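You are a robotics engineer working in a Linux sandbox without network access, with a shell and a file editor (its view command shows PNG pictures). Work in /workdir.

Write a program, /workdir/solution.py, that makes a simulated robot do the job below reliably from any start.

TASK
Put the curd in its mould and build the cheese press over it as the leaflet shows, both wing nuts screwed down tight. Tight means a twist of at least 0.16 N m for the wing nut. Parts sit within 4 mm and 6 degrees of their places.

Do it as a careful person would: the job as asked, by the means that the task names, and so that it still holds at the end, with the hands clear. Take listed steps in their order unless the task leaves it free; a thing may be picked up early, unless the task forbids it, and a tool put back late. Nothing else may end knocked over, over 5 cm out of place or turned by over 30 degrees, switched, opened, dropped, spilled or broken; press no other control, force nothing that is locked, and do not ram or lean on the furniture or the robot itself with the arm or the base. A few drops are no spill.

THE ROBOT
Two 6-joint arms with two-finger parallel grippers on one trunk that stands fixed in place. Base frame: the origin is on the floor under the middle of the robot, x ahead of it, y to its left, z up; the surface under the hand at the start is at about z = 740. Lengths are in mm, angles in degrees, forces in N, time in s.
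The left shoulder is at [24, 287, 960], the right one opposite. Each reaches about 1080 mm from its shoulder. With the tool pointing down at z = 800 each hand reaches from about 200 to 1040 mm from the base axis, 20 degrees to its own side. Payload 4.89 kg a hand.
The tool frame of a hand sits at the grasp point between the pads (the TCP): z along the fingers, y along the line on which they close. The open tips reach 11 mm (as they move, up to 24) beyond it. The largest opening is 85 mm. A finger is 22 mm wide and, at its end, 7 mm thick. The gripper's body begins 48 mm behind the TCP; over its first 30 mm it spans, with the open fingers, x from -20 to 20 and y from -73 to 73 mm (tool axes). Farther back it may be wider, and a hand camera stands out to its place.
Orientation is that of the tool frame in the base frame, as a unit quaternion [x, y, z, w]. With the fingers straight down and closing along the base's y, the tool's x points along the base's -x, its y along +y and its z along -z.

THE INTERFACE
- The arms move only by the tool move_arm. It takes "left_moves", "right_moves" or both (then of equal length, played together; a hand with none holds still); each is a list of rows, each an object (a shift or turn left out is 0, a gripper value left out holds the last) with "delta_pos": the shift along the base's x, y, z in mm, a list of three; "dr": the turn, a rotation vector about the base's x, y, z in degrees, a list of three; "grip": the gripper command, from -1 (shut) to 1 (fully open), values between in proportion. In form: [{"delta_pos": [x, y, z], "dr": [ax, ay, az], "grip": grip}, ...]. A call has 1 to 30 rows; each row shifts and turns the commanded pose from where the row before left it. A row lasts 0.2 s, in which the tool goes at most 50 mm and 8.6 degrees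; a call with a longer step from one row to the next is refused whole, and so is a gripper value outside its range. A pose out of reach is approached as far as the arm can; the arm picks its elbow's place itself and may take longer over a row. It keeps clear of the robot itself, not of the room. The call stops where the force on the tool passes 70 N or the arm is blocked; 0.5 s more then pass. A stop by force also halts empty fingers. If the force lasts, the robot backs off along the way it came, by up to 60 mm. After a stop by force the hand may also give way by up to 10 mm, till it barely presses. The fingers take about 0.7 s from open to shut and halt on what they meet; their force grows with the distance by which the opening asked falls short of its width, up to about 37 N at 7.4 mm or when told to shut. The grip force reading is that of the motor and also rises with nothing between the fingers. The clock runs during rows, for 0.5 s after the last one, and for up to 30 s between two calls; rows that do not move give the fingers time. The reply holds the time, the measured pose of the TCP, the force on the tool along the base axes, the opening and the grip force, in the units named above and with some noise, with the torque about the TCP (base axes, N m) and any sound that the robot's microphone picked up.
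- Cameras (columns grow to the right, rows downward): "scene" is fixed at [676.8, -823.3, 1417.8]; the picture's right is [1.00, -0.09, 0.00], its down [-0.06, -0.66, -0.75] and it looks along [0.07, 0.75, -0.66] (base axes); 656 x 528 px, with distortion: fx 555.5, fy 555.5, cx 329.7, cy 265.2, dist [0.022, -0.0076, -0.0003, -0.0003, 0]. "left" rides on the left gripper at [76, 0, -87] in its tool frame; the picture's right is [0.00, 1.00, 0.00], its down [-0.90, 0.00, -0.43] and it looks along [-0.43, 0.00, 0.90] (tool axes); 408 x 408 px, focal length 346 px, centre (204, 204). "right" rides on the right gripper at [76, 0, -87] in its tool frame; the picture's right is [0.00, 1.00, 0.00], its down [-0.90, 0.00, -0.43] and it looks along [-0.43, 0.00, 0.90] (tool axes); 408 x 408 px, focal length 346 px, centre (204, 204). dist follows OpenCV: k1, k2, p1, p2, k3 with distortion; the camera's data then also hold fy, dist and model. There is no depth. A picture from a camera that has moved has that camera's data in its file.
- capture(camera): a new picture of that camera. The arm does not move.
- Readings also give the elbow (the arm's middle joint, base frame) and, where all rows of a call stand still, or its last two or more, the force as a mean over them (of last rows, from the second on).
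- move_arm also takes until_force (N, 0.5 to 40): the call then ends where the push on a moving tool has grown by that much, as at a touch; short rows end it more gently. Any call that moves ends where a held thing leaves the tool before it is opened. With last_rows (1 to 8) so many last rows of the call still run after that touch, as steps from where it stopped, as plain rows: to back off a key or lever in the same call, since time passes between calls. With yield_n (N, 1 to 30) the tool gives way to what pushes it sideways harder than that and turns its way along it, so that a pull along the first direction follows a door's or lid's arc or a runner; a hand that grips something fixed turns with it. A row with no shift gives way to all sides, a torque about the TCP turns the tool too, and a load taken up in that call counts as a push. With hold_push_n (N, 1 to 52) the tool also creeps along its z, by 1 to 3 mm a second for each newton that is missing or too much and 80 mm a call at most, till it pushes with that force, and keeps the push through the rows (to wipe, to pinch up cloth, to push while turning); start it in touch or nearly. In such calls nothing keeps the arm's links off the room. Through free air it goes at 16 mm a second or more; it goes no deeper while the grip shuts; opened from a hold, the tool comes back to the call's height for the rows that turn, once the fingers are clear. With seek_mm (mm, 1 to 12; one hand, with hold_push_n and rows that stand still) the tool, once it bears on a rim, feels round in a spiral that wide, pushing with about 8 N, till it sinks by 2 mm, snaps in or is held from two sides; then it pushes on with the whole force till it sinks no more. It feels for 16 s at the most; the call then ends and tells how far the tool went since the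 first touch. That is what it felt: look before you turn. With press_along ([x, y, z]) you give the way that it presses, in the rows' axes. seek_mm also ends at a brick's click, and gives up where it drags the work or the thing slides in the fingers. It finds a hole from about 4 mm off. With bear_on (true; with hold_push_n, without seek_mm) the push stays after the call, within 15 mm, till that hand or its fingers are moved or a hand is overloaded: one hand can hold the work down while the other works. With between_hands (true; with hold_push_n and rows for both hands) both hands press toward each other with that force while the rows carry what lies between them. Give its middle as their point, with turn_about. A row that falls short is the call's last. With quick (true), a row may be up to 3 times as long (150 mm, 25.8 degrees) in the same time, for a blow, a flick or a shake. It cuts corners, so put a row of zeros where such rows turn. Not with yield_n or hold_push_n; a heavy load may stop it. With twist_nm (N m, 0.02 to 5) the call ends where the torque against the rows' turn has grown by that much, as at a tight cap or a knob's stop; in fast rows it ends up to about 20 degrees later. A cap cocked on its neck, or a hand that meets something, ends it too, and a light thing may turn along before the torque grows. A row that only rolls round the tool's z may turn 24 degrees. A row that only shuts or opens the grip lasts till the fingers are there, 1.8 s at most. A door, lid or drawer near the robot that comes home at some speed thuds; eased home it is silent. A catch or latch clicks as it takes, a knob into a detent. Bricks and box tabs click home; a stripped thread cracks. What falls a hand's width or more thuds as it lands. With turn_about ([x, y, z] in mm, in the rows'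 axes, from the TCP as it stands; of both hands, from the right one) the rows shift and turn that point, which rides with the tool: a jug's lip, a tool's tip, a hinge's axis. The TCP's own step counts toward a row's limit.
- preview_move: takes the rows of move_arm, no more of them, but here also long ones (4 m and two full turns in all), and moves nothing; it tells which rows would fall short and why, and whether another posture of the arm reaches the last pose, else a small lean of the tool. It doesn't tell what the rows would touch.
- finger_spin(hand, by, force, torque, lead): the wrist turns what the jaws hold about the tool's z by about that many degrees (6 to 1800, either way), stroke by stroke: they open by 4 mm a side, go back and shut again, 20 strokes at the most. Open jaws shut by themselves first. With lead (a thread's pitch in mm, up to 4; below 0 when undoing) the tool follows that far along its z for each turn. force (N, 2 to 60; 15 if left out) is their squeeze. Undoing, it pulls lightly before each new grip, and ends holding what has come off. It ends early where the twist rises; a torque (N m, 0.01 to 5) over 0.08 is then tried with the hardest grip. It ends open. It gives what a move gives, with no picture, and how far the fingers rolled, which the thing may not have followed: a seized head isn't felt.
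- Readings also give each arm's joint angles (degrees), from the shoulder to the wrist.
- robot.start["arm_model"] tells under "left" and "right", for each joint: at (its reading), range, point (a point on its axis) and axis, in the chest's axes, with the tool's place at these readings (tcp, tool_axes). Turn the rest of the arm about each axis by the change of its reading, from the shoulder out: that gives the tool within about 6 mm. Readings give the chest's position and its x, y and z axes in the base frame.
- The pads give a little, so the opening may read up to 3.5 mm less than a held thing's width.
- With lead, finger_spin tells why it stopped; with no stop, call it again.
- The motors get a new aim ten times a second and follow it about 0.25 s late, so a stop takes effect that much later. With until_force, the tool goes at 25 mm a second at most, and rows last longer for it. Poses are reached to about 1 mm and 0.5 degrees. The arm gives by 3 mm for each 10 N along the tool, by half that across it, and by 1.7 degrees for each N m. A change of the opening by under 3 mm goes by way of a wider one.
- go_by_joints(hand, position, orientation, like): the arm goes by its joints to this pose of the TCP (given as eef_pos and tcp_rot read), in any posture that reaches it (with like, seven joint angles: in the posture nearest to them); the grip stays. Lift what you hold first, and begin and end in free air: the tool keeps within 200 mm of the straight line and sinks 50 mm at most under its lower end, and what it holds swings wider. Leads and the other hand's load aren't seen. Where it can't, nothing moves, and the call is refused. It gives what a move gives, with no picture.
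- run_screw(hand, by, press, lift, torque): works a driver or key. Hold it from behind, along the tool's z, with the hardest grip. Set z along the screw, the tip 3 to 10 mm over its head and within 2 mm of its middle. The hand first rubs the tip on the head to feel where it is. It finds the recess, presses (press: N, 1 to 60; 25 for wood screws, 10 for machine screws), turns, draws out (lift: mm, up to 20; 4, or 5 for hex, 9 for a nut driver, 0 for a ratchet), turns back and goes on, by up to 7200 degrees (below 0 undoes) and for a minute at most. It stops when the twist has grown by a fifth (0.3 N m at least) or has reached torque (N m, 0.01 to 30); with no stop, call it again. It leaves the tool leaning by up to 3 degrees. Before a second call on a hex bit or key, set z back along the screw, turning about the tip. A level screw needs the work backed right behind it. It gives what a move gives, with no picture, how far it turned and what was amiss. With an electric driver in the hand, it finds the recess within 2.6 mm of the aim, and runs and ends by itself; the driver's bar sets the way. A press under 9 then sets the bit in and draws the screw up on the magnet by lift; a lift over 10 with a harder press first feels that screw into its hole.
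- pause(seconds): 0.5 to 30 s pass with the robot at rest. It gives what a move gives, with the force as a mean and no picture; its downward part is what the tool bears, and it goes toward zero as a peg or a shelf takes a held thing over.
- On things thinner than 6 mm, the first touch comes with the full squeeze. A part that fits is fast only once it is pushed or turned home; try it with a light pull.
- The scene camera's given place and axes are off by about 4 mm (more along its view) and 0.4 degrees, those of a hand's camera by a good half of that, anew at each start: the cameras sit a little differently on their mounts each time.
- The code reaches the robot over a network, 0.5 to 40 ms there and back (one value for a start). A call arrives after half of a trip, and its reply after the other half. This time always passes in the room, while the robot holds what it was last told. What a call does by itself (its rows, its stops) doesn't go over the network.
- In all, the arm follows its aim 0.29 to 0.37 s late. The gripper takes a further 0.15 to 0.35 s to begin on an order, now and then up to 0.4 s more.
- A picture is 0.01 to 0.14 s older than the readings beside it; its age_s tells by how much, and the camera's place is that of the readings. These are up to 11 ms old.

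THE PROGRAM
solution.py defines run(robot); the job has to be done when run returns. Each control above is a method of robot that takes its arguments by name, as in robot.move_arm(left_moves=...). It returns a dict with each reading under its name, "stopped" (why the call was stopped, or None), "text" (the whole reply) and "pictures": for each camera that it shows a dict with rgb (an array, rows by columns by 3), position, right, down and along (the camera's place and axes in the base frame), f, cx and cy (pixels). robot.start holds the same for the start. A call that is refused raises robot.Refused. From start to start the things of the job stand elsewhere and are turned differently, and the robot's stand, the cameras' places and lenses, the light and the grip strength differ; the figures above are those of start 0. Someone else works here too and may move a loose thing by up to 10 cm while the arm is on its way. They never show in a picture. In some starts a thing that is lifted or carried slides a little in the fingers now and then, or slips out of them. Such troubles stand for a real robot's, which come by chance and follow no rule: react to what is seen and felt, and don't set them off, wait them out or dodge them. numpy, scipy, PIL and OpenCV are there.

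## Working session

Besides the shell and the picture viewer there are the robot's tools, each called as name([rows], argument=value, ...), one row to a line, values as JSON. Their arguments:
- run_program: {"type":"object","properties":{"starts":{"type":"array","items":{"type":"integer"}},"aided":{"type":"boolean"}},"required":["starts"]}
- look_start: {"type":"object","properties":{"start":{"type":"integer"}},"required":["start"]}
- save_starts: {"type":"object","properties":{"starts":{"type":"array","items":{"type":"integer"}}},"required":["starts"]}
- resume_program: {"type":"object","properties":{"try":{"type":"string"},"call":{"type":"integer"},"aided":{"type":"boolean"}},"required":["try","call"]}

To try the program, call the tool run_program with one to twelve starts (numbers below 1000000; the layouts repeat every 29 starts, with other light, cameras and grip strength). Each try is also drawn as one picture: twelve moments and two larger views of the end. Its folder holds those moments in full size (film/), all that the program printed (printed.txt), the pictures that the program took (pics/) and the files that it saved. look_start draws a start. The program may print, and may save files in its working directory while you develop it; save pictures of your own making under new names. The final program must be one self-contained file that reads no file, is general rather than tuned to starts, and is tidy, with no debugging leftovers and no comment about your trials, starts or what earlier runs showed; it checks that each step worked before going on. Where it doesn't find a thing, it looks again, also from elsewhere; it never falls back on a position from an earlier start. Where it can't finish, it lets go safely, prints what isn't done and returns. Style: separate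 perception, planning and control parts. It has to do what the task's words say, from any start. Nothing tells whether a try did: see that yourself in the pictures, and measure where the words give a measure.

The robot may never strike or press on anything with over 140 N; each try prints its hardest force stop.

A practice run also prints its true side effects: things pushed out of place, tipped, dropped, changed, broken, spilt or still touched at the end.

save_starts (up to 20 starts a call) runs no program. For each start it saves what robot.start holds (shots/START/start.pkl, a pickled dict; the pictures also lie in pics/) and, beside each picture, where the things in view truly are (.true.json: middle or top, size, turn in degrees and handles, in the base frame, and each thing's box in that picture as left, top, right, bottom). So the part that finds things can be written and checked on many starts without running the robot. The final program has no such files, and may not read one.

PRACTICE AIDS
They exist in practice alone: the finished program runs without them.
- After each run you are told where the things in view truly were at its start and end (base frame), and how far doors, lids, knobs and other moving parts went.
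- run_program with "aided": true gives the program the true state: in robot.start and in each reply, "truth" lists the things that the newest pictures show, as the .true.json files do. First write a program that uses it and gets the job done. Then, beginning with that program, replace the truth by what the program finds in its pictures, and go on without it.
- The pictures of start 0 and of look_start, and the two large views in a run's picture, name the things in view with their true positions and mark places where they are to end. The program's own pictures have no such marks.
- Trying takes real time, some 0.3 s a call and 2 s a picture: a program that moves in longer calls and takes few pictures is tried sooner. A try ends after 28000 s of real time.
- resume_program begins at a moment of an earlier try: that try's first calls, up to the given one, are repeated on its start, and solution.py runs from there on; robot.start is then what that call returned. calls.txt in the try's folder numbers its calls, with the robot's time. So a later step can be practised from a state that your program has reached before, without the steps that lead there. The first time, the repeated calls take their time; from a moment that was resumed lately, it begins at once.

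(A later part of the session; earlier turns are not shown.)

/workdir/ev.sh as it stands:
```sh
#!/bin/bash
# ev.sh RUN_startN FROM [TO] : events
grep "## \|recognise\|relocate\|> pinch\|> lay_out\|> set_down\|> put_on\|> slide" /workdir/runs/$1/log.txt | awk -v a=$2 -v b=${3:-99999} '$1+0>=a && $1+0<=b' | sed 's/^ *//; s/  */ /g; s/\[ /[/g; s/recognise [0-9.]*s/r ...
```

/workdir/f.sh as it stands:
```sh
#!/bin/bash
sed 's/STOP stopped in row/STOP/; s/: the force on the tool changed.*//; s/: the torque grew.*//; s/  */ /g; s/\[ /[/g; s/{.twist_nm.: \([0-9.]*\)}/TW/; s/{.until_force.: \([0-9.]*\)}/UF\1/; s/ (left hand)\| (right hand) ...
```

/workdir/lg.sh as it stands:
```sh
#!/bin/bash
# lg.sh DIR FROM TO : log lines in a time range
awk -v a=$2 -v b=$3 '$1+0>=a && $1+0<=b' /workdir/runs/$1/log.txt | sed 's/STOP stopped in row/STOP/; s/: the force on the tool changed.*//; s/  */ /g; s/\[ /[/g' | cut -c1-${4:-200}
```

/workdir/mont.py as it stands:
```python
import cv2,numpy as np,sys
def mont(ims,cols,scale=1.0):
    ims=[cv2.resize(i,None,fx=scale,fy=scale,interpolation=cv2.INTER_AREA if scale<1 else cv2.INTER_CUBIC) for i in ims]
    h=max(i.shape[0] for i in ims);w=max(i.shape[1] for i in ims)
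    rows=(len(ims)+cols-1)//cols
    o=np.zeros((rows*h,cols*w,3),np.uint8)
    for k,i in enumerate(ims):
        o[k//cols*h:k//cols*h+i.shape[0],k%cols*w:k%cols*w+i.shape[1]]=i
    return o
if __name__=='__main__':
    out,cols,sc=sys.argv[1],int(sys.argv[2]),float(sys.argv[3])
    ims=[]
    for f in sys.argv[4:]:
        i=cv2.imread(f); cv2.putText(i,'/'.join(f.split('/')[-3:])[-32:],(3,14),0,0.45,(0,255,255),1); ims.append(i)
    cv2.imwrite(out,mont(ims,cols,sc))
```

```bash
cd /workdir && cat src/c_see.py
```

```text
# ------------------------------------------------------------------------------------------------
# Perception
# ------------------------------------------------------------------------------------------------

# Each colour is a stretch in the plane of log(red / green) and log(blue / green), both taken
# relative to the table top, which cancels the light and the camera's colour cast.
COLOURS = {
    "table": ((0.0, 0.02), (-0.02, -0.12)),
    "grey": ((0.18, 0.2), (0.24, -0.05)),
    "cream": ((0.26, -0.16), (0.29, -0.36)),
    "pale wood": ((0.43, -0.2), (0.54, -0.35)),
    "dark wood": ((0.44, 0.0), (0.68, -0.36)),
    "brass": ((0.38, -0.46), (0.62, -1.15)),
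    "red": ((0.95, 0.1), (2.2, 0.05)),
    "blue": ((-0.1, 0.5), (-0.5, 0.7)),
}

# How far a pose may stray in a fit: along its own axes and about them.
RESTING = np.array([20, 20, 0.01, 0.01, 0.01, 10])
UPRIGHT = np.array([5, 5, 3, 0.01, 0.01, 10])
SLIDING = np.array([0.01, 0.01, 6, 0.01, 0.01, 0.01])
SHIFTING = np.array([0.6, 0.03, 0.6, 0.3, 8, 0.3])
LOOSE = np.array([5.0, 5, 5, 10, 10, 10])
MOUNTED = np.array([2.0, 2, 2, 0.3, 0.3, 0.3])


def lookup(image, uv):
    """The image's values at pixel positions of any shape."""
    flat = uv.reshape(-1, 2).astype(np.float32)
    rows = np.resize(flat, (-(-len(flat) // 1024), 1024, 2))
    values = cv2.remap(image, rows, None, cv2.INTER_LINEAR, borderMode=cv2.BORDER_REPLICATE)
    channels = image.shape[2:]
    return values.reshape(-1, *channels)[:len(flat)].reshape(*uv.shape[:-1], *channels)


def blank(mask, uv):
    """Zeroes the mask within the hull of the pixels and a margin around it."""
    outline = cv2.convexHull(uv.round().astype(np.int32))
    cv2.fillConvexPoly(mask, outline, 0)
    cv2.polylines(mask, [outline], True, 0, 13)


class Camera:
    """What is learnt about a hand camera: its true mount and how it sees the table's colour."""

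    def __init__(self):
        self.mount = MOUNT
        self.table_colour = None

    def learn_colour(self, views):
        """Takes the table's colour to be the commonest one over the work place."""
        ground = block(range(520, 950, 4), range(-500, 500, 4), (TABLE,))
        pixels = np.concatenate([view.colours_at(ground) for view in views])
        hues = np.log((pixels[:, [0, 2]] + 4) / (pixels[:, 1:2] + 4))
        counts, edges = np.histogramdd(hues, bins=100, range=[(-1, 1)] * 2)
        peak = np.unravel_index(ndimage.gaussian_filter(counts, 2.5).argmax(), counts.shape)
        pixels = pixels[np.linalg.norm(hues - edges[0][list(peak)] - 0.01, axis=1) < 0.1]
        unshaded = pixels[:, 1] >= np.percentile(pixels[:, 1], 25)
        self.table_colour = np.median(pixels[unshaded], axis=0)


class View:
    """One picture of a hand camera, with the tool's pose and opening when it was taken."""

    def __init__(self, picture, camera, tool, opening):
        self.rgb, self.camera, self.tool = picture["rgb"].astype(np.float32), camera, tool
        self.focal, self.centre = picture["f"], np.array([picture["cx"], picture["cy"]]) - 0.5
        self.clear = np.zeros(self.rgb.shape[:2], np.float32)
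        self.clear[2:-2, 2:-2] = 1
        for piece in finger_pieces(opening):
            blank(self.clear, self.project(place(tool, piece)))
        red, green, blue = np.moveaxis(cv2.GaussianBlur(self.rgb, (0, 0), 0.7), -1, 0)
        grey = (red + green + blue) / 3
        self.texture = np.dstack([grey, 1.5 * (red - green), 1.5 * (blue - green)])
        self._shares = None

    @property
    def eye(self):
        return self.tool @ self.camera.mount

    def project(self, points):
        local = place(inverse(self.eye), points)
        return local[..., :2] / np.maximum(local[..., 2:], 5) * self.focal + self.centre

    def shows(self, point, radius):
        """Whether some of a ball lies within the picture."""
        local = place(inverse(self.eye), point)
        return np.abs(local[:2]).max() < local[2] * self.centre[0] / self.focal + 1.2 * radius

    def without(self, things):
        """The same view with the places of these things left out."""
        rest = copy(self)
        rest.clear = self.clear.copy()
        for thing in things:
            if self.shows(thing.middle, thing.kind.solid.radius):
                for piece in thing.kind.solid.pieces:
                    blank(rest.clear, self.project(place(thing.pose, piece)))
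        return rest

    def colours_at(self, points):
        """The colours of those of the points that are in the picture."""
        uv = self.project(points)
        return lookup(self.rgb, uv)[lookup(self.clear, uv) > 0.9]

    def share(self, colour):
        """For each pixel, how surely it has this colour (0 to 1)."""
        if self._shares is None:
            smooth = cv2.GaussianBlur(self.rgb, (0, 0), 0.8)
            logs = np.log((smooth + 4) / (self.camera.table_colour + 4))
            chroma = logs[..., [0, 2]] - logs[..., 1:2]
            spread = 0.06 + 1.5 / (smooth.mean(axis=2) + 4)
            misses = []
            for a, b in np.array(list(COLOURS.values()), np.float32):
                along = np.clip((chroma - a) @ (b - a) / ((b - a) @ (b - a)), 0, 1)
                misses.append(np.sum((chroma - a - along[..., None] * (b - a)) ** 2, axis=2))
            odds = np.exp((np.min(misses, axis=0) - misses) / (2 * spread ** 2))
            self._shares = dict(zip(COLOURS, (odds / odds.sum(axis=0)).astype(np.float32)))
        return self._shares[colour]

    def across(self, points, tangents, outward):
        """Pixels of edge points, the edges' outward normals there, and pixels per mm along them."""
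        uv = self.project(points)
        along = self.project(points + tangents) - uv
        normals = unit(along)[:, ::-1] * [1, -1]
        side = np.sum(normals * (self.project(points + outward) - uv), axis=1, keepdims=True)
        return uv, np.where(side < 0, -normals, normals), np.linalg.norm(along, axis=1)

    def edges_near(self, uv, normals, span):
        """The offset and the strength of the likeliest edge across each point, within span."""
        steps = np.arange(-round(2 * span) - 2, round(2 * span) + 3) / 2
        lines = uv[:, None] + steps[:, None] * normals[:, None]
        aside = normals[:, None, ::-1] * [1, -1]
        profile = sum(lookup(self.texture, lines + k * aside) for k in (-1, 0, 1)) / 3
        change = np.linalg.norm(profile[:, 2:] - profile[:, :-2], axis=2)
        change /= profile[..., 0].mean(axis=1, keepdims=True) + 25
        before, here, after = change[:, :-2], change[:, 1:-1], change[:, 2:]
        peaks = np.where((here >= before) & (here > after), here, 0)
        best = np.argmax(np.sqrt(peaks) * np.exp(-0.7 * (steps[2:-2] / span) ** 2), axis=1)
        a, b, c = (values[np.arange(len(uv)), best] for values in (before, here, after))
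        fraction = np.clip((a - c) / np.minimum(2 * (a - 2 * b + c), -1e-6), -0.5, 0.5)
        return steps[2:-2][best] + 0.5 * fraction, peaks[np.arange(len(uv)), best]


def visible_edges(thing, view, others=()):
    """Indices of the thing's edge samples that the view shows, and which are on the outline."""
    solid, eye = thing.kind.solid, view.eye[:3, 3]
    outline, crease = solid.edges_seen(place(inverse(thing.pose), eye))
    shown = np.flatnonzero(outline | crease)
    if thing.kind is PADS:
        return shown[np.abs(solid.tangents[shown, 0]) < 0.5], None
    shown = shown[lookup(view.clear, view.project(place(thing.pose, solid.points[shown]))) > 0.9]
    ray = unit(thing.middle - eye)
    for other in [thing] + [other for other in others if other is not thing]:
        miss = np.linalg.norm(np.cross(other.middle - eye, ray))
        if len(shown) and miss < 1.3 * (solid.radius + other.kind.solid.radius):
            points = place(inverse(other.pose) @ thing.pose, solid.points[shown])
            shown = shown[~other.kind.solid.hides(points, place(inverse(other.pose), eye))]
    return shown, outline[shown]


def zoom(thing, view):
    """By how much to widen tolerances in pixels for a thing that is seen from close by."""
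    distance = np.linalg.norm(thing.middle - view.eye[:3, 3])
    return 1.0 if thing.kind is PADS else max(1.0, 0.6 * view.focal / distance)


def measure(thing, view, shown, span):
    """World points, pixels, normals, weights, offsets and strengths of the edges in a view."""
    solid, attitude = thing.kind.solid, thing.pose[:3, :3]
    points = place(thing.pose, solid.points[shown])
    uv, normals, scale = view.across(points, solid.tangents[shown] @ attitude.T,
                                     solid.outward[shown] @ attitude.T)
    weights = np.minimum(solid.lengths[shown] * scale / 4, 1.5)
    return (points, uv, normals, weights) + view.edges_near(uv, normals, span)


def painted(solid):
    """Which edge samples have the kind's colour: all but those of the base's steel rods."""
    return solid.points[:, 2] < 80


def nudged(T, twist):
    """The pose T after a small shift and turn (radians), both in its own frame."""
    return T @ pose(Rotation.from_rotvec(twist[3:]).as_matrix(), twist[:3])


def fit(things, views, slack, others=(), spans=(7, 5, 4, 3, 2, 2), cameras=(), frame=None):
    """Moves the things till their edges lie on the pictures' edges, and grades the result.

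    slack is how far each may stray along (mm) and about (degrees) its own axes, or those of the
    given frame. The mounts of the cameras that are named are corrected along with the poses.
    """
    axes = {thing: pose(position=thing.kind.solid.middle) if frame is None
            else inverse(thing.pose) @ frame for thing in things}
    prior = np.ravel([[*slack[:5], 0.01 if thing.kind.round and frame is None else slack[5]]
                      for thing in things] + [MOUNTED] * len(cameras))
    prior = prior * np.resize([1, 1, 1] + [np.pi / 180] * 3, len(prior))
    strayed = np.zeros(len(prior))
    sights = [(thing, view) for thing, view in product(things, views)
              if view.shows(thing.middle, thing.kind.solid.radius)]
    sights += [(Thing(PADS, view.tool), view) for view in views if view.camera in cameras]
    for span in spans:
        lhs, rhs = np.diag(prior ** -2.0), -strayed * prior ** -2.0
        for thing, view in sights:
            shown, _ = visible_edges(thing, view, others)
            if len(shown) < 6:
                continue
            wide = span * zoom(thing, view)
            points, uv, normals, weights, offsets, strengths = measure(thing, view, shown, wide)
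            local = place(inverse(view.eye), points)
            inward = np.sum(normals * (view.centre - uv), axis=1)
            pull = np.column_stack([normals * view.focal, inward]) / local[:, 2:]
            rows = np.zeros((len(shown), len(prior)))
            if thing in things:
                own = pull @ view.eye[:3, :3].T @ (thing.pose @ axes[thing])[:3, :3]
                levers = place(inverse(axes[thing]), thing.kind.solid.points[shown])
                i = 6 * things.index(thing)
                rows[:, i:i + 6] = np.hstack([own, np.cross(levers, own)])
            if view.camera in cameras:
                j = 6 * (len(things) + cameras.index(view.camera))
                rows[:, j:j + 6] = -np.hstack([pull, np.cross(local, pull)])
            weights = weights * np.minimum(strengths / 0.12, 1) / (1 + (2.5 * offsets / wide) ** 2)
            weights *= (span / wide) ** 2
            lhs += rows.T @ (rows * weights[:, None])
            rhs += rows.T @ (offsets * weights)
        step = np.linalg.solve(lhs, rhs)
        strayed += step
        for thing, twist in zip(things, step.reshape(-1, 6)):
            thing.pose = nudged(thing.pose @ axes[thing], twist) @ inverse(axes[thing])
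        for camera, twist in zip(cameras, step.reshape(-1, 6)[len(things):]):
            camera.mount = nudged(camera.mount, twist)
    for thing in things:
        thing.quality = grade(thing, views, others)


def grade(thing, views, others=()):
    """How well the pictures bear out the thing at its pose (0 to 1), by edges and by colour."""
    edges, colours = np.array([0.0, 3.0]), np.array([0.0, 1.0])
    for view in views:
        shown, outline = visible_edges(thing, view, others)
        if len(shown) >= 6:
            wide = 2 * zoom(thing, view)
            _, uv, normals, weights, offsets, strengths = measure(thing, view, shown, wide)
            found = np.minimum(strengths / 0.1, 1) * np.exp(-(offsets / (0.75 * wide)) ** 2)
            inside = lookup(view.share(thing.kind.colour), uv - 1.25 * wide * normals)
            outline = outline & painted(thing.kind.solid)[shown]
            edges += found @ weights, weights.sum()
            colours += inside @ (weights * outline), weights @ outline
    return edges[0] / edges[1] * min(1.0, colours[0] / colours[1] / 0.6)


def find_pads(view):
    """Shifts the camera's mount till the open pads are drawn on their picture."""
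    pads = Thing(PADS, view.tool)
    shown, _ = visible_edges(pads, view)
    points, _, normals, *_ = measure(pads, view, shown, 2)
    shifts = block(*[np.arange(-8, 8.1, 0.8)] * 3)
    uv = view.project(points - shifts[:, None])
    grey = np.log(view.texture[..., 0] + 20)
    contrast = np.abs(lookup(grey, uv + 1.5 * normals) - lookup(grey, uv - 1.5 * normals))
    ends = np.abs(PADS.solid.tangents[shown, 1]) > 0.5
    best = shifts[np.argmax(np.minimum(contrast, 0.4) @ (1 + 2 * ends))]
    view.camera.mount = inverse(view.tool) @ shifted(view.eye, best)
```

```bash
cd /workdir && ./ev.sh 026_start219 1000 2100 | tail -75
```

```text
1013.3 c551 > put_on bar
1062.2 c573 ## The bar is in its place.
1062.2 c573 > lay_out washer
1062.2 c573 > pinch washer w25/44 lean0
1085.7 c584 > set_down 
1115.9 c601 rec washer q0.87 [659.6 -60.6 742.5] z740.0 tilt0.0 yaw131.0 | err[-0.4 -0.6 0.5] foot740.0 tilt0 yaw-114.0
1115.9 c601 > pinch washer w25/44 lean0
1145.5 c613 > put_on washer
1165.1 c630 ## The washer is in its place.
1165.1 c630 > pinch washer w25/44 lean0
1190.0 c642 > put_on washer
1218.9 c662 ## The washer is in its place.
1218.9 c662 > lay_out wing nut
1218.9 c662 > pinch wing nut w16/35 lean10
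1236.5 c673 > set_down 
1236.5 c673 ## DROP wing nut at row 10/15
1241.8 c674 ## The wing nut has slipped from the fingers.
1271.7 c695 rec wing nut q0.78 [718.2 -51.1 748.5] z748.3 tilt89.1 yaw-14.0 | err[0.2 -0.1 0.5] foot734.0 tilt90 yaw-14.0
1271.7 c695 > lay_out wing nut
1271.7 c695 > pinch wing nut w42/61 lean38
1303.0 c708 > set_down 
1344.1 c727 rec wing nut q0.85 [644.2 -140.2 751. ] z740.0 tilt0.0 yaw141.2 | err[0.2 -0.2 -0. ] foot740.0 tilt0 yaw141.0
1344.1 c727 > pinch wing nut w16/35 lean0
1371.7 c740 > put_on wing nut
1455.1 c785 ## The wing nut is in its place.
1455.1 c785 > lay_out wing nut
1455.1 c785 > pinch wing nut w42/61 lean7
1486.7 c799 ## The wing nut did not sit right in the fingers.
1516.9 c817 rec wing nut q0.76 [723.7 -51.9 749. ] z749.1 tilt90.4 yaw163.7 | err[-0.3 -0.9 1. ] foot734.0 tilt90 yaw-16.0
1516.9 c817 > lay_out wing nut
1516.9 c817 > pinch wing nut w42/61 lean8
1545.1 c832 ## The wing nut did not sit right in the fingers.
1574.8 c850 rec wing nut q0.76 [729.6 -52.2 748.5] z748.5 tilt89.8 yaw159.7 | err[-0.4 -0.2 0.5] foot734.0 tilt90 yaw-20.0
1574.8 c850 > lay_out wing nut
1574.8 c850 > pinch wing nut w42/61 lean8
1598.8 c861 ## The wing nut did not sit right in the fingers.
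1628.7 c879 rec wing nut q0.77 [736. -53.5 748.6] z748.5 tilt89.7 yaw156.8 | err[0. -0.5 0.6] foot734.0 tilt90 yaw-23.0
1628.7 c879 > lay_out wing nut
1628.7 c879 > pinch wing nut w42/61 lean8
1655.0 c892 ## The wing nut did not sit right in the fingers.
1683.4 c910 rec wing nut q0.76 [741.2 -54.2 748.2] z747.9 tilt88.4 yaw-27.1 | err[0.2 -0.2 0.2] foot734.0 tilt90 yaw-27.0
1683.4 c910 > lay_out wing nut
1683.4 c910 > pinch wing nut w42/61 lean7
1711.5 c923 ## The wing nut did not sit right in the fingers.
1741.9 c941 rec wing nut q0.77 [745.9 -55.7 748.3] z748.0 tilt88.4 yaw-30.2 | err[-0.1 -0.7 0.3] foot734.0 tilt90 yaw-30.0
1741.9 c941 > lay_out wing nut
1741.9 c941 > pinch wing nut w42/61 lean8
1778.0 c955 ## The wing nut did not sit right in the fingers.
1817.7 c975 rec wing nut q0.77 [751.9 -58.3 748.5] z748.5 tilt89.9 yaw-33.2 | err[-0.1 -0.3 0.5] foot734.0 tilt90 yaw-33.0
1817.7 c975 > lay_out wing nut
1817.7 c975 > pinch wing nut w42/61 lean12
1853.5 c992 ## The wing nut did not sit right in the fingers.
1894.5 c1012 rec wing nut q0.80 [758.8 -56.9 748. ] z753.0 tilt117.4 yaw139.6 | err[-0.2 0.1 1. ] foot735.0 tilt119 yaw-41.0
1894.5 c1012 > lay_out wing nut
1894.5 c1012 > pinch wing nut w42/61 lean7
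1919.2 c1025 > set_down 
1952.2 c1042 rec wing nut q0.77 [671.9 -54.7 748.1] z753.3 tilt118.4 yaw-61.0 | err[-0.1 -0.7 1.1] foot735.0 tilt119 yaw-61.0
1952.2 c1042 > lay_out wing nut
1952.2 c1042 > pinch wing nut w42/61 lean18
1975.1 c1053 > set_down 
2007.7 c1070 rec wing nut q0.78 [660.3 -93. 748.1] z753.4 tilt118.5 yaw-58.5 | err[-0.7 -0. 1.1] foot735.0 tilt119 yaw-59.0
2007.7 c1070 ## The job has to stop: a step has failed too often.
2016.1 c1071 ## Not done: fitting a wing nut, tightening a wing nut, tightening a wing nut.
```

```bash
cd /workdir && ./ev.sh 026_start220 380 2200 | grep -v "rec " | tail -70; grep -n "held up" runs/026_start208/log.txt runs/026_start224/log.txt
```

```text
384.4 c218 ## The pusher is in its place.
384.4 c218 > lay_out bar
384.4 c218 > pinch bar w32/51 lean0
411.1 c232 > set_down 
411.1 c232 ## DROP bar at row 18/30
418.1 c233 ## The bar has slipped from the fingers.
608.6 c328 > lay_out wing nut
608.6 c328 > pinch wing nut w16/35 lean8
636.6 c340 > set_down 
636.6 c340 ## DROP wing nut at row 1/30
640.1 c341 ## The wing nut has slipped from the fingers.
698.3 c373 > lay_out wing nut
698.3 c373 > pinch wing nut w16/35 lean7
727.2 c387 > set_down 
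769.2 c406 > lay_out bar
769.2 c406 > pinch bar w32/51 lean0
796.7 c419 > set_down 
823.9 c436 > pinch bar w32/51 lean0
851.8 c449 > put_on bar
876.8 c467 ## The bar is in its place.
876.8 c467 > pinch spring w18/36 lean0
893.9 c478 > put_on spring
912.6 c492 ## The spring is in its place.
912.6 c492 > lay_out spring
912.6 c492 > pinch spring w18/36 lean10
966.2 c504 > set_down 
1004.7 c522 > pinch spring w18/36 lean0
1024.2 c533 > put_on spring
1049.0 c545 ## The spring is in its place.
1049.0 c545 > lay_out washer
1049.0 c545 > lay_out bar
1049.0 c545 > pinch bar w32/51 lean11
1062.2 c548 ## The bar is no longer where it was.
1213.5 c622 > lay_out bar
1213.5 c622 > lay_out washer
1213.5 c622 > pinch washer w25/44 lean0
1253.5 c634 > set_down 
1282.5 c651 > lay_out bar
1282.5 c651 > lay_out wing nut
1282.5 c651 > pinch wing nut w16/35 lean8
1312.1 c663 > set_down 
1343.8 c680 > lay_out bar
1343.8 c680 ## The bar lies where no hand can take it.
1767.0 c881 > lay_out bar
1767.0 c881 ## The bar lies where no hand can take it.
1908.6 c952 > lay_out bar
1908.6 c952 > pinch bar w32/51 lean14
1932.7 c962 > set_down 
1932.7 c962 ## DROP bar at row 5/13
1937.0 c963 ## The bar has slipped from the fingers.
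1968.6 c984 > lay_out washer
1968.6 c984 > lay_out bar
1968.6 c984 > pinch bar w32/51 lean10
2010.7 c1000 > set_down 
2045.0 c1018 > pinch bar w32/51 lean0
2065.2 c1028 > put_on bar
2065.2 c1028 ## DROP bar at row 6/17
2069.8 c1029 ## The bar has slipped from the fingers.
2106.2 c1050 > lay_out wing nut
2106.2 c1050 > pinch wing nut w42/61 lean0
2134.0 c1062 > set_down 
2166.1 c1079 ## The job has to stop: a step has failed too often.
2173.8 c1080 ## Not done: fitting a bar, fitting a washer, fitting a washer, fitting a wing nut, fitting a wing nut, tightening a wing nut, 
runs/026_start208/log.txt:919:1627.7 c827 ## The right arm was held up on its way.
runs/026_start224/log.txt:533:1071.5 c544 ## The right arm was held up on its way.
runs/026_start224/log.txt:539:1078.0 c545 ## The right arm was held up on its way.
```

```bash
cd /workdir && sed -n 905,925p runs/026_start208/log.txt | ./f.sh 200; echo; sed -n 515,545p runs/026_start224/log.txt | ./f.sh 200; echo; ./ev.sh 026_start220 1040 1940
```

```text
1594.0 c809 r n17 d[96.1 350. -1.8] a0.3 -> [544.2 -129.9 1068.7] F[0.7 -0.4 0.3] M[0.0, -0.01, 0.0] w85.0 g0.1 
1595.0 c811 look v182 [544.2 -129.9 1068.6] F[0.8 0.5 0. ] M[0.03, 0.02, 0.0]
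1598.3 c812 r n13 d[245.8 -0.1 1.4] a0.3 -> [790.7 -130. 1070.2] F[0.9 -0.2 0.1] M[-0.03, -0.01, 0.02] w85.0 g0.1 
1599.4 c814 look v183 [790.8 -129.8 1070. ] F[-0.2 0.2 0.1] M[-0.01, -0.02, -0.01]
1602.9 c815 r n14 d[-0.8 -280.2 0. ] a0.3 -> [790.4 -408.9 1069.2] F[0.8 -0.4 0.1] M[-0.02, 0.0, 0.0] w85.0 g0.1 
1603.9 c817 look v184 [790.4 -409. 1069.2] F[-0.5 0.1 -0.3] M[0.03, -0.04, 0.02]
1607.3 c818 r n13 d[-245.4 -1. 0.8] a0.3 -> [545.9 -409.4 1069.7] F[-0.2 0.1 -0.6] M[-0.02, -0.02, 0.01] w85.0 g0.2 
1608.3 c820 look v185 [546.1 -409.4 1069.6] F[-0.5 0.7 -0.1] M[0.0, -0.02, -0.03]
1608.3 c820 > inspect bar 
1615.8 c821 r n28 d[266. 391.4 -128.8] a180.3 -> [812. -18.9 944.9] F[0.7 0.2 1.1] M[-0.03, -0.02, 0.02] w85.0 g0.0 
1616.8 c823 look v186 [812.1 -19. 944.7] F[-0.6 0. 0.1] M[-0.01, 0.0, -0.02]
1623.2 c824 r n28 d[-114.2 1. -3.9] a179.8 -> [701.8 -21.5 950.6] F[11.7 -2.1 21.1] M[-0.89, 0.11, 0.5] w86.2 g0.3 
1624.3 c826 look v187 [701.8 -21.5 950.5] F[12. -2.9 20.2] M[-0.93, 0.06, 0.51]
1627.7 c827 r n15 d[47.8 34.4 -63.8] a80.7 -> [739.1 14.6 940.4] F[1.4 -2.5 11.9] M[-0.2, 0.19, 0.09] w80.0 g0.0 STOP 14: the force on the tool passed its limit at 80 N (the readings are from after th
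1627.7 c827 ## The right arm was held up on its way.
1627.7 c827 > inspect bar
1639.4 c828 r n30 d[-13.2 -59. 60. ] a121.5 -> [724.6 -43.2 993.3] F[-0.8 0.4 -0.2] M[-0.03, -0.01, -0.02] w85.0 g0.0 
1644.8 c829 r n24 d[-10.4 -46.3 74.3] a95.4 -> [714. -89. 1067.6] F[0.5 -0.3 0.6] M[0.02, 0.0, 0.02] w85.0 g0.0 
1645.9 c831 look v188 [714. -89. 1067.5] F[0.3 -0.6 -0.5] M[0.01, 0.01, 0.01]
1650.6 c832 r n20 d[-52. 7.7 7.2] a120.6 -> [660.8 -80.9 1074.7] F[-0.1 -0.8 -0.3] M[0.0, 0.0, -0.01] w85.0 g0.0 
1651.6 c834 look v189 [660.9 -81. 1074.6] F[0. -0.2 0.4] M[0.02, 0.0, -0.04]

1043.7 c533 l n1 d[-0.1 -0.4 0.6] a0.3 -> [656.8 190.3 815.4] F[-0.4 -0.5 -0.3] M[0.05, -0.04, -0.01] w3.8 g34.3 
1043.7 c533 > lower pan 
1044.5 c534 l n1 d[0. 0. -2.6] UF3.0 -> [656.9 189.7 812.7] F[0.3 0.5 -1.8] M[0.04, 0.01, 0.0] w3.8 g33.8 
1045.3 c535 l n1 d[-0.1 0.4 -0. ] a0.2 -> [657.1 190.6 812.8] F[0.7 -0.1 -1.1] M[0.05, 0.01, 0.05] w3.8 g34.4 
1046.5 c536 l n2 d[0. 0. -6.6] UF3.0 -> [656. 190.5 808.5] F[0.2 -0.8 0.9] M[-0.03, 0.08, 0.01] w3.8 g34.7 STOP 2
1049.8 c538 l n1 d[0. 0. 0.] -> [656. 190.4 808.5] F[0. 0.8 -1. ] M[0.01, -0.03, 0.0] w14.0 g0.0 
1051.2 c539 l n4 d[-0.6 20.1 40.3] -> [655.7 210.1 848.6] F[0.1 -1. -0.3] M[0.0, 0.05, 0.02] w14.0 g0.1 
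1051.2 c539 > check_seated pan pan
1052.2 c541 look v149 [655.7 210.1 848.6] F[0.3 0.4 0.1] M[0.02, -0.03, 0.0]
1052.2 c541 refit base q0.62 [658. 133.4 852.5] z740.0 tilt0.0 yaw161.4 | err[-1. -0.6 2.5] foot740.0 tilt0 yaw-19.0
1052.2 c541 refit pan q0.79 [657.7 134.2 784.2] z774.0 tilt0.0 yaw1.3 | err[-0.3 0.2 -0.8] foot774.0 tilt0 yaw61.0
1052.2 c541 > straighten
1052.2 c541 > fill mould
1052.2 c541 > lay_out mould
1052.2 c541 > pinch mould w69/85 lean30
1062.0 c542 l n22 d[-205.7 269.9 221.4] a26.5 -> [449.7 482.1 1070.3] F[-0.4 -0.3 -0.4] M[-0.02, -0.03, 0.02] w14.0 g0.1 
1068.7 c543 r n30 d[69.6 565.4 -85. ] a104.3 -> [520.5 83.6 985.4] F[0.2 0.4 -1.6] M[0.0, 0.05, -0.01] w85.3 g0.1 
1071.5 c544 r n14 d[26.8 217.5 -174.8] a39.8 -> [544. 278.6 900. ] F[-0.3 -0.1 -0.9] M[-0.02, -0.04, 0.01] w85.3 g0.0 
1071.5 c544 ## The right arm was held up on its way.
1071.5 c544 > straighten
1071.5 c544 > fill mould
1071.5 c544 > lay_out mould
1071.5 c544 > pinch mould w69/85 lean30
1078.0 c545 r n29 d[2.3 24.1 -87.7] a176.1 -> [544.6 282. 910.4] F[0.5 -0.8 0.6] M[0.02, -0.01, 0.0] w85.3 g0.1 
1078.0 c545 ## The right arm was held up on its way.
1078.0 c545 > straighten
1078.0 c545 > fill mould
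1078.0 c545 > lay_out mould
1078.0 c545 > pinch mould w69/85 lean39
1086.2 c546 r n11 d[-12.6 5.8 -98.8] a32.7 -> [532.5 289. 811.4] F[-0.2 0.4 -0.2] M[0.0, -0.01, 0.0] w85.3 g0.0 
1087.2 c548 look v150 [532.5 289. 811.5] F[-0.3 -0.6 -0.7] M[0.02, -0.03, 0.0]

1049.0 c545 ## The spring is in its place.
1049.0 c545 > lay_out washer
1049.0 c545 > lay_out bar
1049.0 c545 > pinch bar w32/51 lean11
1062.2 c548 ## The bar is no longer where it was.
1101.2 c568 rec bar q0.47 [815.7 -122.5 748. ] z740.0 tilt0.0 yaw114.5 | err[0.7 0.5 -6. ] foot740.0 tilt24 yaw114.0
1130.0 c578 rec bar q0.17 [799.6 155.8 785.1] z777.1 tilt0.0 yaw61.7 | err[-32.4 26.8 -106.9] foot884.0 tilt0 yaw-118.0
1153.4 c588 rec bar q0.05 [754.6 43.6 782. ] z774.0 tilt0.0 yaw11.8 | err[-77.4 -85.4 -110. ] foot884.0 tilt0 yaw-118.0
1213.5 c622 rec bar q0.60 [816. -126.3 754.2] z747.3 tilt29.7 yaw114.4 | err[1. -3.3 0.2] foot740.0 tilt24 yaw114.0
1213.5 c622 > lay_out bar
1213.5 c622 > lay_out washer
1213.5 c622 > pinch washer w25/44 lean0
1253.5 c634 > set_down 
1282.5 c651 rec washer q0.86 [660.8 6. 742.5] z740.0 tilt0.0 yaw77.4 | err[-0.2 -0. 0.5] foot740.0 tilt0 yaw-112.0
1282.5 c651 > lay_out bar
1282.5 c651 > lay_out wing nut
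1282.5 c651 > pinch wing nut w16/35 lean8
1312.1 c663 > set_down 
1343.8 c680 rec wing nut q0.78 [635.6 -149.6 751. ] z740.0 tilt0.0 yaw-4.6 | err[0.6 0.4 0. ] foot740.0 tilt0 yaw175.0
1343.8 c680 > lay_out bar
1343.8 c680 ## The bar lies where no hand can take it.
1376.5 c698 rec bar q0.55 [804.3 -101.1 753.8] z746.5 tilt23.9 yaw-65.5 | err[-10.7 21.9 -0.2] foot740.0 tilt24 yaw114.0
1402.4 c708 rec bar q0.16 [807. 171. 782.] z774.0 tilt0.0 yaw-118.2 | err[-25. 42. -110.] foot884.0 tilt0 yaw-118.0
1421.7 c717 rec bar q0.05 [785.2 5.8 782. ] z774.0 tilt0.0 yaw126.3 | err[-29.8 128.8 28. ] foot740.0 tilt24 yaw114.0
1481.6 c751 rec bar q0.55 [816. -122.5 755. ] z747.1 tilt8.6 yaw114.5 | err[1. 0.5 1. ] foot740.0 tilt24 yaw114.0
1506.9 c761 rec bar q0.12 [794.3 147.8 782. ] z774.0 tilt0.0 yaw62.1 | err[-37.7 18.8 -110. ] foot884.0 tilt0 yaw-118.0
1523.0 c770 rec bar q0.10 [799.7 170.2 782. ] z774.0 tilt0.0 yaw56.0 | err[-32.3 41.2 -110. ] foot884.0 tilt0 yaw-118.0
1584.8 c804 rec bar q0.46 [815.8 -122.4 748. ] z740.0 tilt0.0 yaw114.4 | err[0.8 0.6 -6. ] foot740.0 tilt24 yaw114.0
1609.8 c814 rec bar q0.17 [788.3 -88.1 832.3] z828.9 tilt64.6 yaw99.9 | err[-26.7 34.9 78.3] foot740.0 tilt24 yaw114.0
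1639.3 c825 rec bar q0.33 [776.4 -39.4 753.9] z746.6 tilt23.5 yaw-65.5 | err[-38.6 83.6 -0.1] foot740.0 tilt24 yaw114.0
1710.6 c861 rec bar q0.54 [806.5 -105.5 754. ] z746.7 tilt23.6 yaw-65.5 | err[-8.5 17.5 0. ] foot740.0 tilt24 yaw114.0
1738.3 c871 rec bar q0.58 [820.3 -136. 754.6] z747.2 tilt23.5 yaw114.4 | err[5.3 -13. 0.6] foot740.0 tilt24 yaw114.0
1767.0 c881 rec bar q0.61 [815.5 -122.2 748.5] z740.5 tilt5.2 yaw114.4 | err[0.5 0.8 -5.5] foot740.0 tilt24 yaw114.0
1767.0 c881 > lay_out bar
1767.0 c881 ## The bar lies where no hand can take it.
1803.7 c899 rec bar q0.44 [815.4 -122.6 748. ] z740.0 tilt0.0 yaw114.9 | err[0.4 0.4 -6. ] foot740.0 tilt24 yaw114.0
1829.6 c909 rec bar q0.04 [826.9 114.7 778.5] z770.5 tilt0.0 yaw59.1 | err[-5.1 -14.3 -113.5] foot884.0 tilt0 yaw-118.0
1848.6 c918 rec bar q-0.10 [876. 131.7 800.2] z792.2 tilt0.0 yaw63.2 | err[44. 2.7 -91.8] foot884.0 tilt0 yaw-118.0
1908.6 c952 rec bar q0.61 [815.5 -123. 750.1] z742.2 tilt9.5 yaw114.4 | err[0.5 -0. -3.9] foot740.0 tilt24 yaw114.0
1908.6 c952 > lay_out bar
1908.6 c952 > pinch bar w32/51 lean14
1932.7 c962 > set_down 
1932.7 c962 ## DROP bar at row 5/13
1937.0 c963 ## The bar has slipped from the fingers.
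```

```bash
cd /workdir && ./lg.sh 026_start219 1455 1490 | ./f.sh 190; ./lg.sh 026_start219 1894 1930 | ./f.sh 190; cat dev.py; cat tmp/ng.py
```

```text
1455.1 c785 l n4 d[-0. -0.2 45. ] -> [845.5 71.5 1023.7] F[-0.8 -0.1 -0.1] M[-0.02, 0.0, 0.04] w54.2 g0.0 
1455.1 c785 ## The wing nut is in its place.
1455.1 c785 > straighten
1455.1 c785 > fill wing nut
1455.1 c785 > lay_out wing nut
1455.1 c785 > pinch wing nut w42/61 lean7
1462.6 c786 l n27 d[-395.5 408.5 46.3] a181.0 -> [450.6 481.4 1070.7] F[0.4 0. -0.3] M[0.02, 0.0, 0.02] w54.2 g0.1 
1469.9 c787 r n30 d[276.7 430.5 -258.8] a76.0 -> [726.6 -48.6 810.4] F[0.5 -0.2 -0.2] M[-0.01, -0.05, 0.01] w60.5 g0.0 
1470.9 c789 look v154 [726.7 -48.5 810.1] F[0.3 0. 0.5] M[0.01, -0.02, 0.0]
1470.9 c789 refit wing nut q0.74 [718.1 -51.1 748.3] z748.2 tilt89.4 yaw-14.0 | err[0.1 -0.1 0.3] foot734.0 tilt90 yaw-14.0
1471.8 c790 r n1 d[0.1 1. 0.5] a0.2 -> [728. -46.8 810.4] F[-1. -0.3 -0.5] M[0.0, 0.0, -0.04] w60.5 g0.1 
1472.6 c791 r n1 d[-0.8 -0.2 0.2] a0.2 -> [726.6 -46.5 811. ] F[-0.6 0.3 0.3] M[0.0, -0.01, 0.03] w60.5 g0.1 
1475.5 c792 r n11 d[-4.5 1.3 -42.9] a0.4 UF5 -> [722.1 -44.4 767.9] F[0.3 0.1 -0.5] M[0.01, 0.03, 0.02] w60.5 g0.0 
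1476.5 c794 look v155 [722.2 -44.5 768.2] F[-0.5 0.3 0.4] M[0.01, 0.0, -0.01]
1476.5 c794 refit wing nut q0.82 [718.1 -50.9 748.1] z747.8 tilt88.1 yaw-13.7 | err[0.1 0.1 0.1] foot734.0 tilt90 yaw-14.0
1477.4 c795 r n1 d[-0.3 -0.4 -1.5] a0.3 -> [721.8 -45.3 767.1] F[-0.3 -0.3 -0.4] M[-0.02, 0.02, 0.02] w60.5 g0.0 
1481.2 c796 r n7 d[0. 0. 0.] -> [721.8 -44.2 772.9] F[-4.4 0.8 9.6] M[-0.06, -0.09, -0.01] w28.0 g23.6 
1485.1 c798 r n1 d[0. 0. 0.] -> [721.9 -44.4 771.9] F[0.7 -0.5 0.1] M[-0.04, 0.0, 0.0] w61.3 g0.0 
1486.7 c799 r n4 d[5. -1.9 44.7] -> [727.2 -47.5 811.3] F[-0.2 0.7 -0.4] M[0.03, 0.03, 0.0] w61.3 g0.1 
1486.7 c799 ## The wing nut did not sit right in the fingers.
1486.7 c799 > search wing nut 
1894.5 c1012 look v209 [757.9 -60.7 822.9] F[0.6 0.1 -0.5] M[-0.02, -0.01, 0.0]
1894.5 c1012 recognise 3.0s wing nut q0.80 [758.8 -56.9 748. ] z753.0 tilt117.4 yaw139.6 | err[-0.2 0.1 1. ] foot735.0 tilt119 yaw-41.0
1894.5 c1012 > straighten
1894.5 c1012 > fill wing nut
1894.5 c1012 > lay_out wing nut
1894.5 c1012 > pinch wing nut w42/61 lean7
1906.3 c1013 r n30 d[9.8 15.4 17. ] a169.8 -> [764.8 -46. 837.4] F[0.3 0.7 0.9] M[-0.01, 0.01, -0.02] w61.3 g0.1 
1907.1 c1014 r n1 d[0. 0. -31.] -> [764.4 -45.5 808.4] F[0.3 0. -0.7] M[0.01, 0.0, 0.01] w61.3 g0.1 
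1908.2 c1016 look v210 [764.4 -45.6 808.2] F[-0.3 0.4 -0.5] M[0.0, -0.02, 0.01]
1908.2 c1016 refit wing nut q0.81 [758.7 -56.9 747.8] z753.0 tilt118.2 yaw139.4 | err[-0.3 0.1 0.8] foot735.0 tilt119 yaw-41.0
1909.1 c1017 r n1 d[2.3 0.2 0.5] a0.1 -> [766.6 -44.3 808. ] F[-0.6 0.2 0.2] M[-0.01, 0.03, 0.02] w61.3 g0.0 
1909.9 c1018 r n1 d[0.8 -0.7 0.7] a0.1 -> [767.3 -45. 808. ] F[0.8 0.3 0. ] M[0.01, 0.03, 0.02] w61.3 g0.0 
1912.7 c1019 r n11 d[-2.8 -4.9 -41.7] a0.1 UF5 -> [765.4 -48.9 766.2] F[0.2 0.1 0. ] M[0.0, -0.03, -0.03] w61.3 g0.2 
1913.8 c1021 look v211 [765.4 -48.9 766.3] F[0.7 0.3 0.3] M[0.02, 0.0, 0.0]
1913.8 c1021 refit wing nut q0.84 [758.7 -57. 747.8] z753.0 tilt118.5 yaw139.5 | err[-0.3 -0. 0.8] foot735.0 tilt119 yaw-41.0
1914.7 c1022 r n1 d[-0.7 -0.8 -1.4] a0.3 -> [764.8 -49.6 765.3] F[-0.3 0.9 0.1] M[0.04, 0.01, -0.01] w61.3 g0.0 
1915.5 c1023 r n1 d[-0.3 -0.4 -0.7] a0.1 -> [764.5 -50.5 764.4] F[0.6 -0.9 -0.1] M[0.01, 0.01, 0.01] w61.3 g0.0 
1917.7 c1024 r n7 d[0. 0. 0.] -> [764.5 -50.6 764.6] F[-0.4 1. -0.3] M[0.03, -0.02, 0.01] w41.9 g23.2 
1919.2 c1025 r n4 d[0. 0. 15.] UF9.0 -> [765.1 -51. 779.6] F[0.1 0.3 -1.2] M[-0.01, -0.02, 0.0] w41.9 g23.4 
1919.2 c1025 > set_down 
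1923.0 c1026 r n16 d[-111.3 -13.3 18.9] a60.7 -> [653.2 -63.3 798.6] F[-0.2 0. 0.7] M[-0.03, 0.02, -0.03] w41.9 g23.1 
1924.0 c1028 look v212 [653.5 -63.5 799. ] F[-0.5 0.2 -0.3] M[0.02, 0.0, 0.01]
1924.0 c1028 refit_held wing nut q0.80 [661.8 -59.1 782.9] z777.3 tilt59.7 yaw-61.2 | err[-1.2 -0.1 -0.1] foot770.0 tilt61 yaw-61.0
1925.0 c1029 r n1 d[0.2 -0.6 -3.8] a0.2 -> [653.6 -63.6 795.8] F[-0.9 0. -0.3] M[0.01, 0.0, 0.0] w41.9 g23.4 
1927.3 c1030 r n8 d[0. 0. -30.] UF3.0 -> [653.8 -64.6 768.1] F[0.1 -0.2 -0.2] M[0.01, 0.02, 0.01] w41.9 g23.3 STOP 8
import glob,json,pickle,time,sys
for _f in sorted(glob.glob('/workdir/src/[a-f]_*.py')): exec(compile(open(_f).read(),_f,'exec'))
from mont import mont
def wrap(degrees, period=360): return (degrees + period / 2) % period - period / 2
np.set_printoptions(precision=2,suppress=True,linewidth=200)
NM={'press base':BASE,'peg board':BOARD,'curd saucer':SAUCER,'whey pan':PAN,'cheese mould':MOULD,'wrapped curd':CURD,'follower disc':FOLLOWER,'blue pusher':PUSHER,'press bar':BAR,'press spring':SPRING,'thick washer':WASHER,'wing nut':NUT}
def mount_of(f,p):
    import re,os
    lay=int(re.search(r'start(\d+)',f).group(1));n=os.path.basename(f)
    h='left' if n[:3] in('svL',) or n[:4]=='call' or n[:3] in('pan','mou','cur','fol','pus') else 'right'
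    if not os.path.exists(f'/workdir/shots/{lay}/start.pkl'): return MOUNT
    d=pickle.load(open(f'/workdir/shots/{lay}/start.pkl','rb'));q=d['pictures'][h]
    return inverse(pose(Rotation.from_quat(d[h+'_tcp_rot']).as_matrix(),d[h+'_eef_pos']))@pose(Rotation.from_matrix(np.stack([q['right'],q['down'],q['along']],1)).as_matrix(),q['position'])
def oldview(f,cam,w=85):
    p=pickle.load(open(f,'rb'))[0];C=pose(np.stack([p['right'],p['down'],p['along']],1),p['position'])
    v=View(p,cam,pose(Rotation.from_matrix(C[:3,:3]).as_matrix(),C[:3,3])@inverse(MOUNT),w);v.name=f;return v
def tthing(t):
    k=NM[t['name']];c=np.array(t['centre'],float);z=t['foot_top_z'][0]
    return Thing(k,pose(spin(UP,t['yaw']),[c[0],c[1],z if not t['tilt'] else c[2]-k.solid.middle[2]]))
def dataset(d):
    cl,cr=Camera(),Camera()
    sv=[oldview(f'{d}/sv{h}{k}.pkl',c) for h,c in(('L',cl),('R',cr)) for k in range(4)]
    cl.learn_colour(sv[:4]);cr.learn_colour(sv[4:])
    cal=[oldview(f'{d}/cal{h}{k}.pkl',c) for h,c in(('l',cl),('r',cr)) for k in range(3)]
    tr=[t for t in json.load(open(d+'/truth.json')) if t['name'] in NM]
    return cl,cr,sv,cal,tr
def draw(v,things,others=(),s=2,box=None,mask=True):
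    im=(255*(v.rgb[:,:,::-1]/255)**(1/1.4)).astype(np.uint8);im=cv2.resize(im,None,fx=s,fy=s,interpolation=cv2.INTER_CUBIC)
    if mask:
        cs,_=cv2.findContours(cv2.resize(v.clear,None,fx=s,fy=s).astype(np.uint8),cv2.RETR_LIST,cv2.CHAIN_APPROX_NONE);cv2.drawContours(im,cs,-1,(255,128,0),1)
    for t in things:
        sh,o=visible_edges(t,v,others)
        for (x,y),oo in zip((v.project(place(t.pose,t.kind.solid.points[sh]))+0.5)*s-0.5,o): cv2.circle(im,(int(round(x)),int(round(y))),1 if s>2 else 0,(0,255,255) if oo else (255,0,255),-1)
    if box is not None:
        c=(v.project(box[0])+0.5)*s;im=cv2.getRectSubPix(im,(int(box[1]*s),int(box[1]*s)),(float(round(c[0])),float(round(c[1]))))
    return im
DS=sorted(glob.glob('/workdir/runs/01[12]_start*'))
RESTING=np.array([20,20,.01,.01,.01,10]);
def newview(f,cam,mode='tcp'):
    p,r=pickle.load(open(f,'rb'));n=f.split('/')[-1];h='left' if n[2]=='L' or n[:4]=='call' else 'right'
    T=pose(Rotation.from_quat(r[h+'_tcp_rot']).as_matrix(),r[h+'_eef_pos']);C=pose(Rotation.from_matrix(np.stack([p['right'],p['down'],p['along']],1)).as_matrix(),p['position'])
    if mode=='given':T=C@inverse(MOUNT)
    if mode=='mix':T=pose((C@inverse(MOUNT))[:3,:3],T[:3,3])
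    N=T@MOUNT;p=dict(p,right=N[:3,0],down=N[:3,1],along=N[:3,2],position=N[:3,3])
    v=View(p,cam,T,85);v.name=f;return v

def dataset2(d):
    cl,cr=Camera(),Camera()
    sv=[newview(f'{d}/sv{h}{k}.pkl',c) for h,c in(('L',cl),('R',cr)) for k in range(4)]
    cl.learn_colour(sv[:4]);cr.learn_colour(sv[4:])
    cal=[newview(f'{d}/cal{h}{k}.pkl',c) for h,c in(('l',cl),('r',cr)) for k in range(3)]
    tr=[t for t in json.load(open(d+'/truth.json')) if t['name'] in NM]
    return cl,cr,sv,cal,tr
DS2=sorted(glob.glob('/workdir/runs/015_start*'))
LOOSE=np.array([5,5,5,10,10,10.])
KN={k.name:k for k in list(NM.values())+[PEG]}
def look(run,n):
    """dev look -> view, things, load, truth things"""
    b=f'/workdir/runs/{run}/v{n:03d}';d=pickle.load(open(b+'.pkl','rb'));c=Camera();c.mount,c.table_colour=d['mount'],d['colour']
    v=View(dict(rgb=cv2.imread(b+'.png')[:,:,::-1],f=d['f'],cx=d['centre'][0]+.5,cy=d['centre'][1]+.5),c,d['tool'],d['opening'])
    th=[Thing(KN[k],p) for k,p in d['things']];v.truth=d['truth'];v.opening=d['opening']
    return v,th,(th[d['load']] if d['load'] is not None else None)
def show(run,ns,out='/workdir/tmp/o.png',cols=3,s=1.5,model=True):
    ims=[]
    for n in ns:
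        v,th,ld=look(run,n);im=draw(v,[t for t in th if v.shows(t.middle,t.kind.solid.radius)] if model else [],th,2,mask=False);cv2.putText(im,str(n),(5,30),0,1,(255,255,255),2);ims.append(im)
    cv2.imwrite(out,mont(ims,cols,s/2))
import re
def looks_after(run,pat):
    """numbers of the first look after each log line matching pat"""
    out=[];arm=False
    for l in open(f'/workdir/runs/{run}/log.txt'):
        if re.search(pat,l): arm=True
        m=re.search(r'look v(\d+)',l)
        if m and arm: out.append(int(m.group(1)));arm=False
    return out
def true_thing(v,kind,near):
    u=[u for u in v.truth if NM.get(u['name']) is kind]
    return min(u,key=lambda u:np.linalg.norm(np.array(u['centre'])-near)) if u else None
"""planning of laying out in recorded states: ng.py RUN:LOOK:KIND:x,y ..."""
exec(open('dev.py').read())
LINKS=[Linkage(np.array([60,420,960.])),Linkage(np.array([60,-420,960.]))]
def state(run,n):
    b=Bench.__new__(Bench);b.bare,b.inland,b.room,_=pickle.load(open(f'runs/{run}/bench.pkl','rb'));v,b.things,_=look(run,n);b.failed_grasps=[];b.wall=AREA[b.inland>0][:,1].max()+80;return b,v
CASES={'208':('025_start208',238,NUT,None),'216':('025_start216',260,WASHER,(795.2,9.7,774)),'218':('025_start218',213,WASHER,(745.1,-177.5,774))}
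def case(name):
    run,n,K,at=CASES[name];b,v=state(run,n)
    if at: t=Thing(K,pose(position=at),.8)
    else:
        V=[look(run,k)[0] for k in (n-2,n-1,n)];t=recognise(Thing(K,pose(position=(689,-254,747))),V,b.things)
    b.things=[o for o in b.things if not(o.kind is K and apart(o.middle,t.middle)<15)]+[t];return b,t
if __name__=='__main__':
  for name in sys.argv[1:]:
    b,t=case(name);t0=time.time();p=plan_laying_out(b,LINKS,t,LINKS[1])
    print(name,t.middle,round(t.tilt),'holds',len(list(holds(t,b.ground_under(t),False))),f'{time.time()-t0:.1f}s',p and (p[0].link.side,p[0].width,p[0].opening,(p[0].start@p[0].hold)[:3,2],Thing(t.kind,p[1]).tilt,gaps(b,p[0].link,p[0].start@p[0].hold,p[0].opening,[t]).min()))
```

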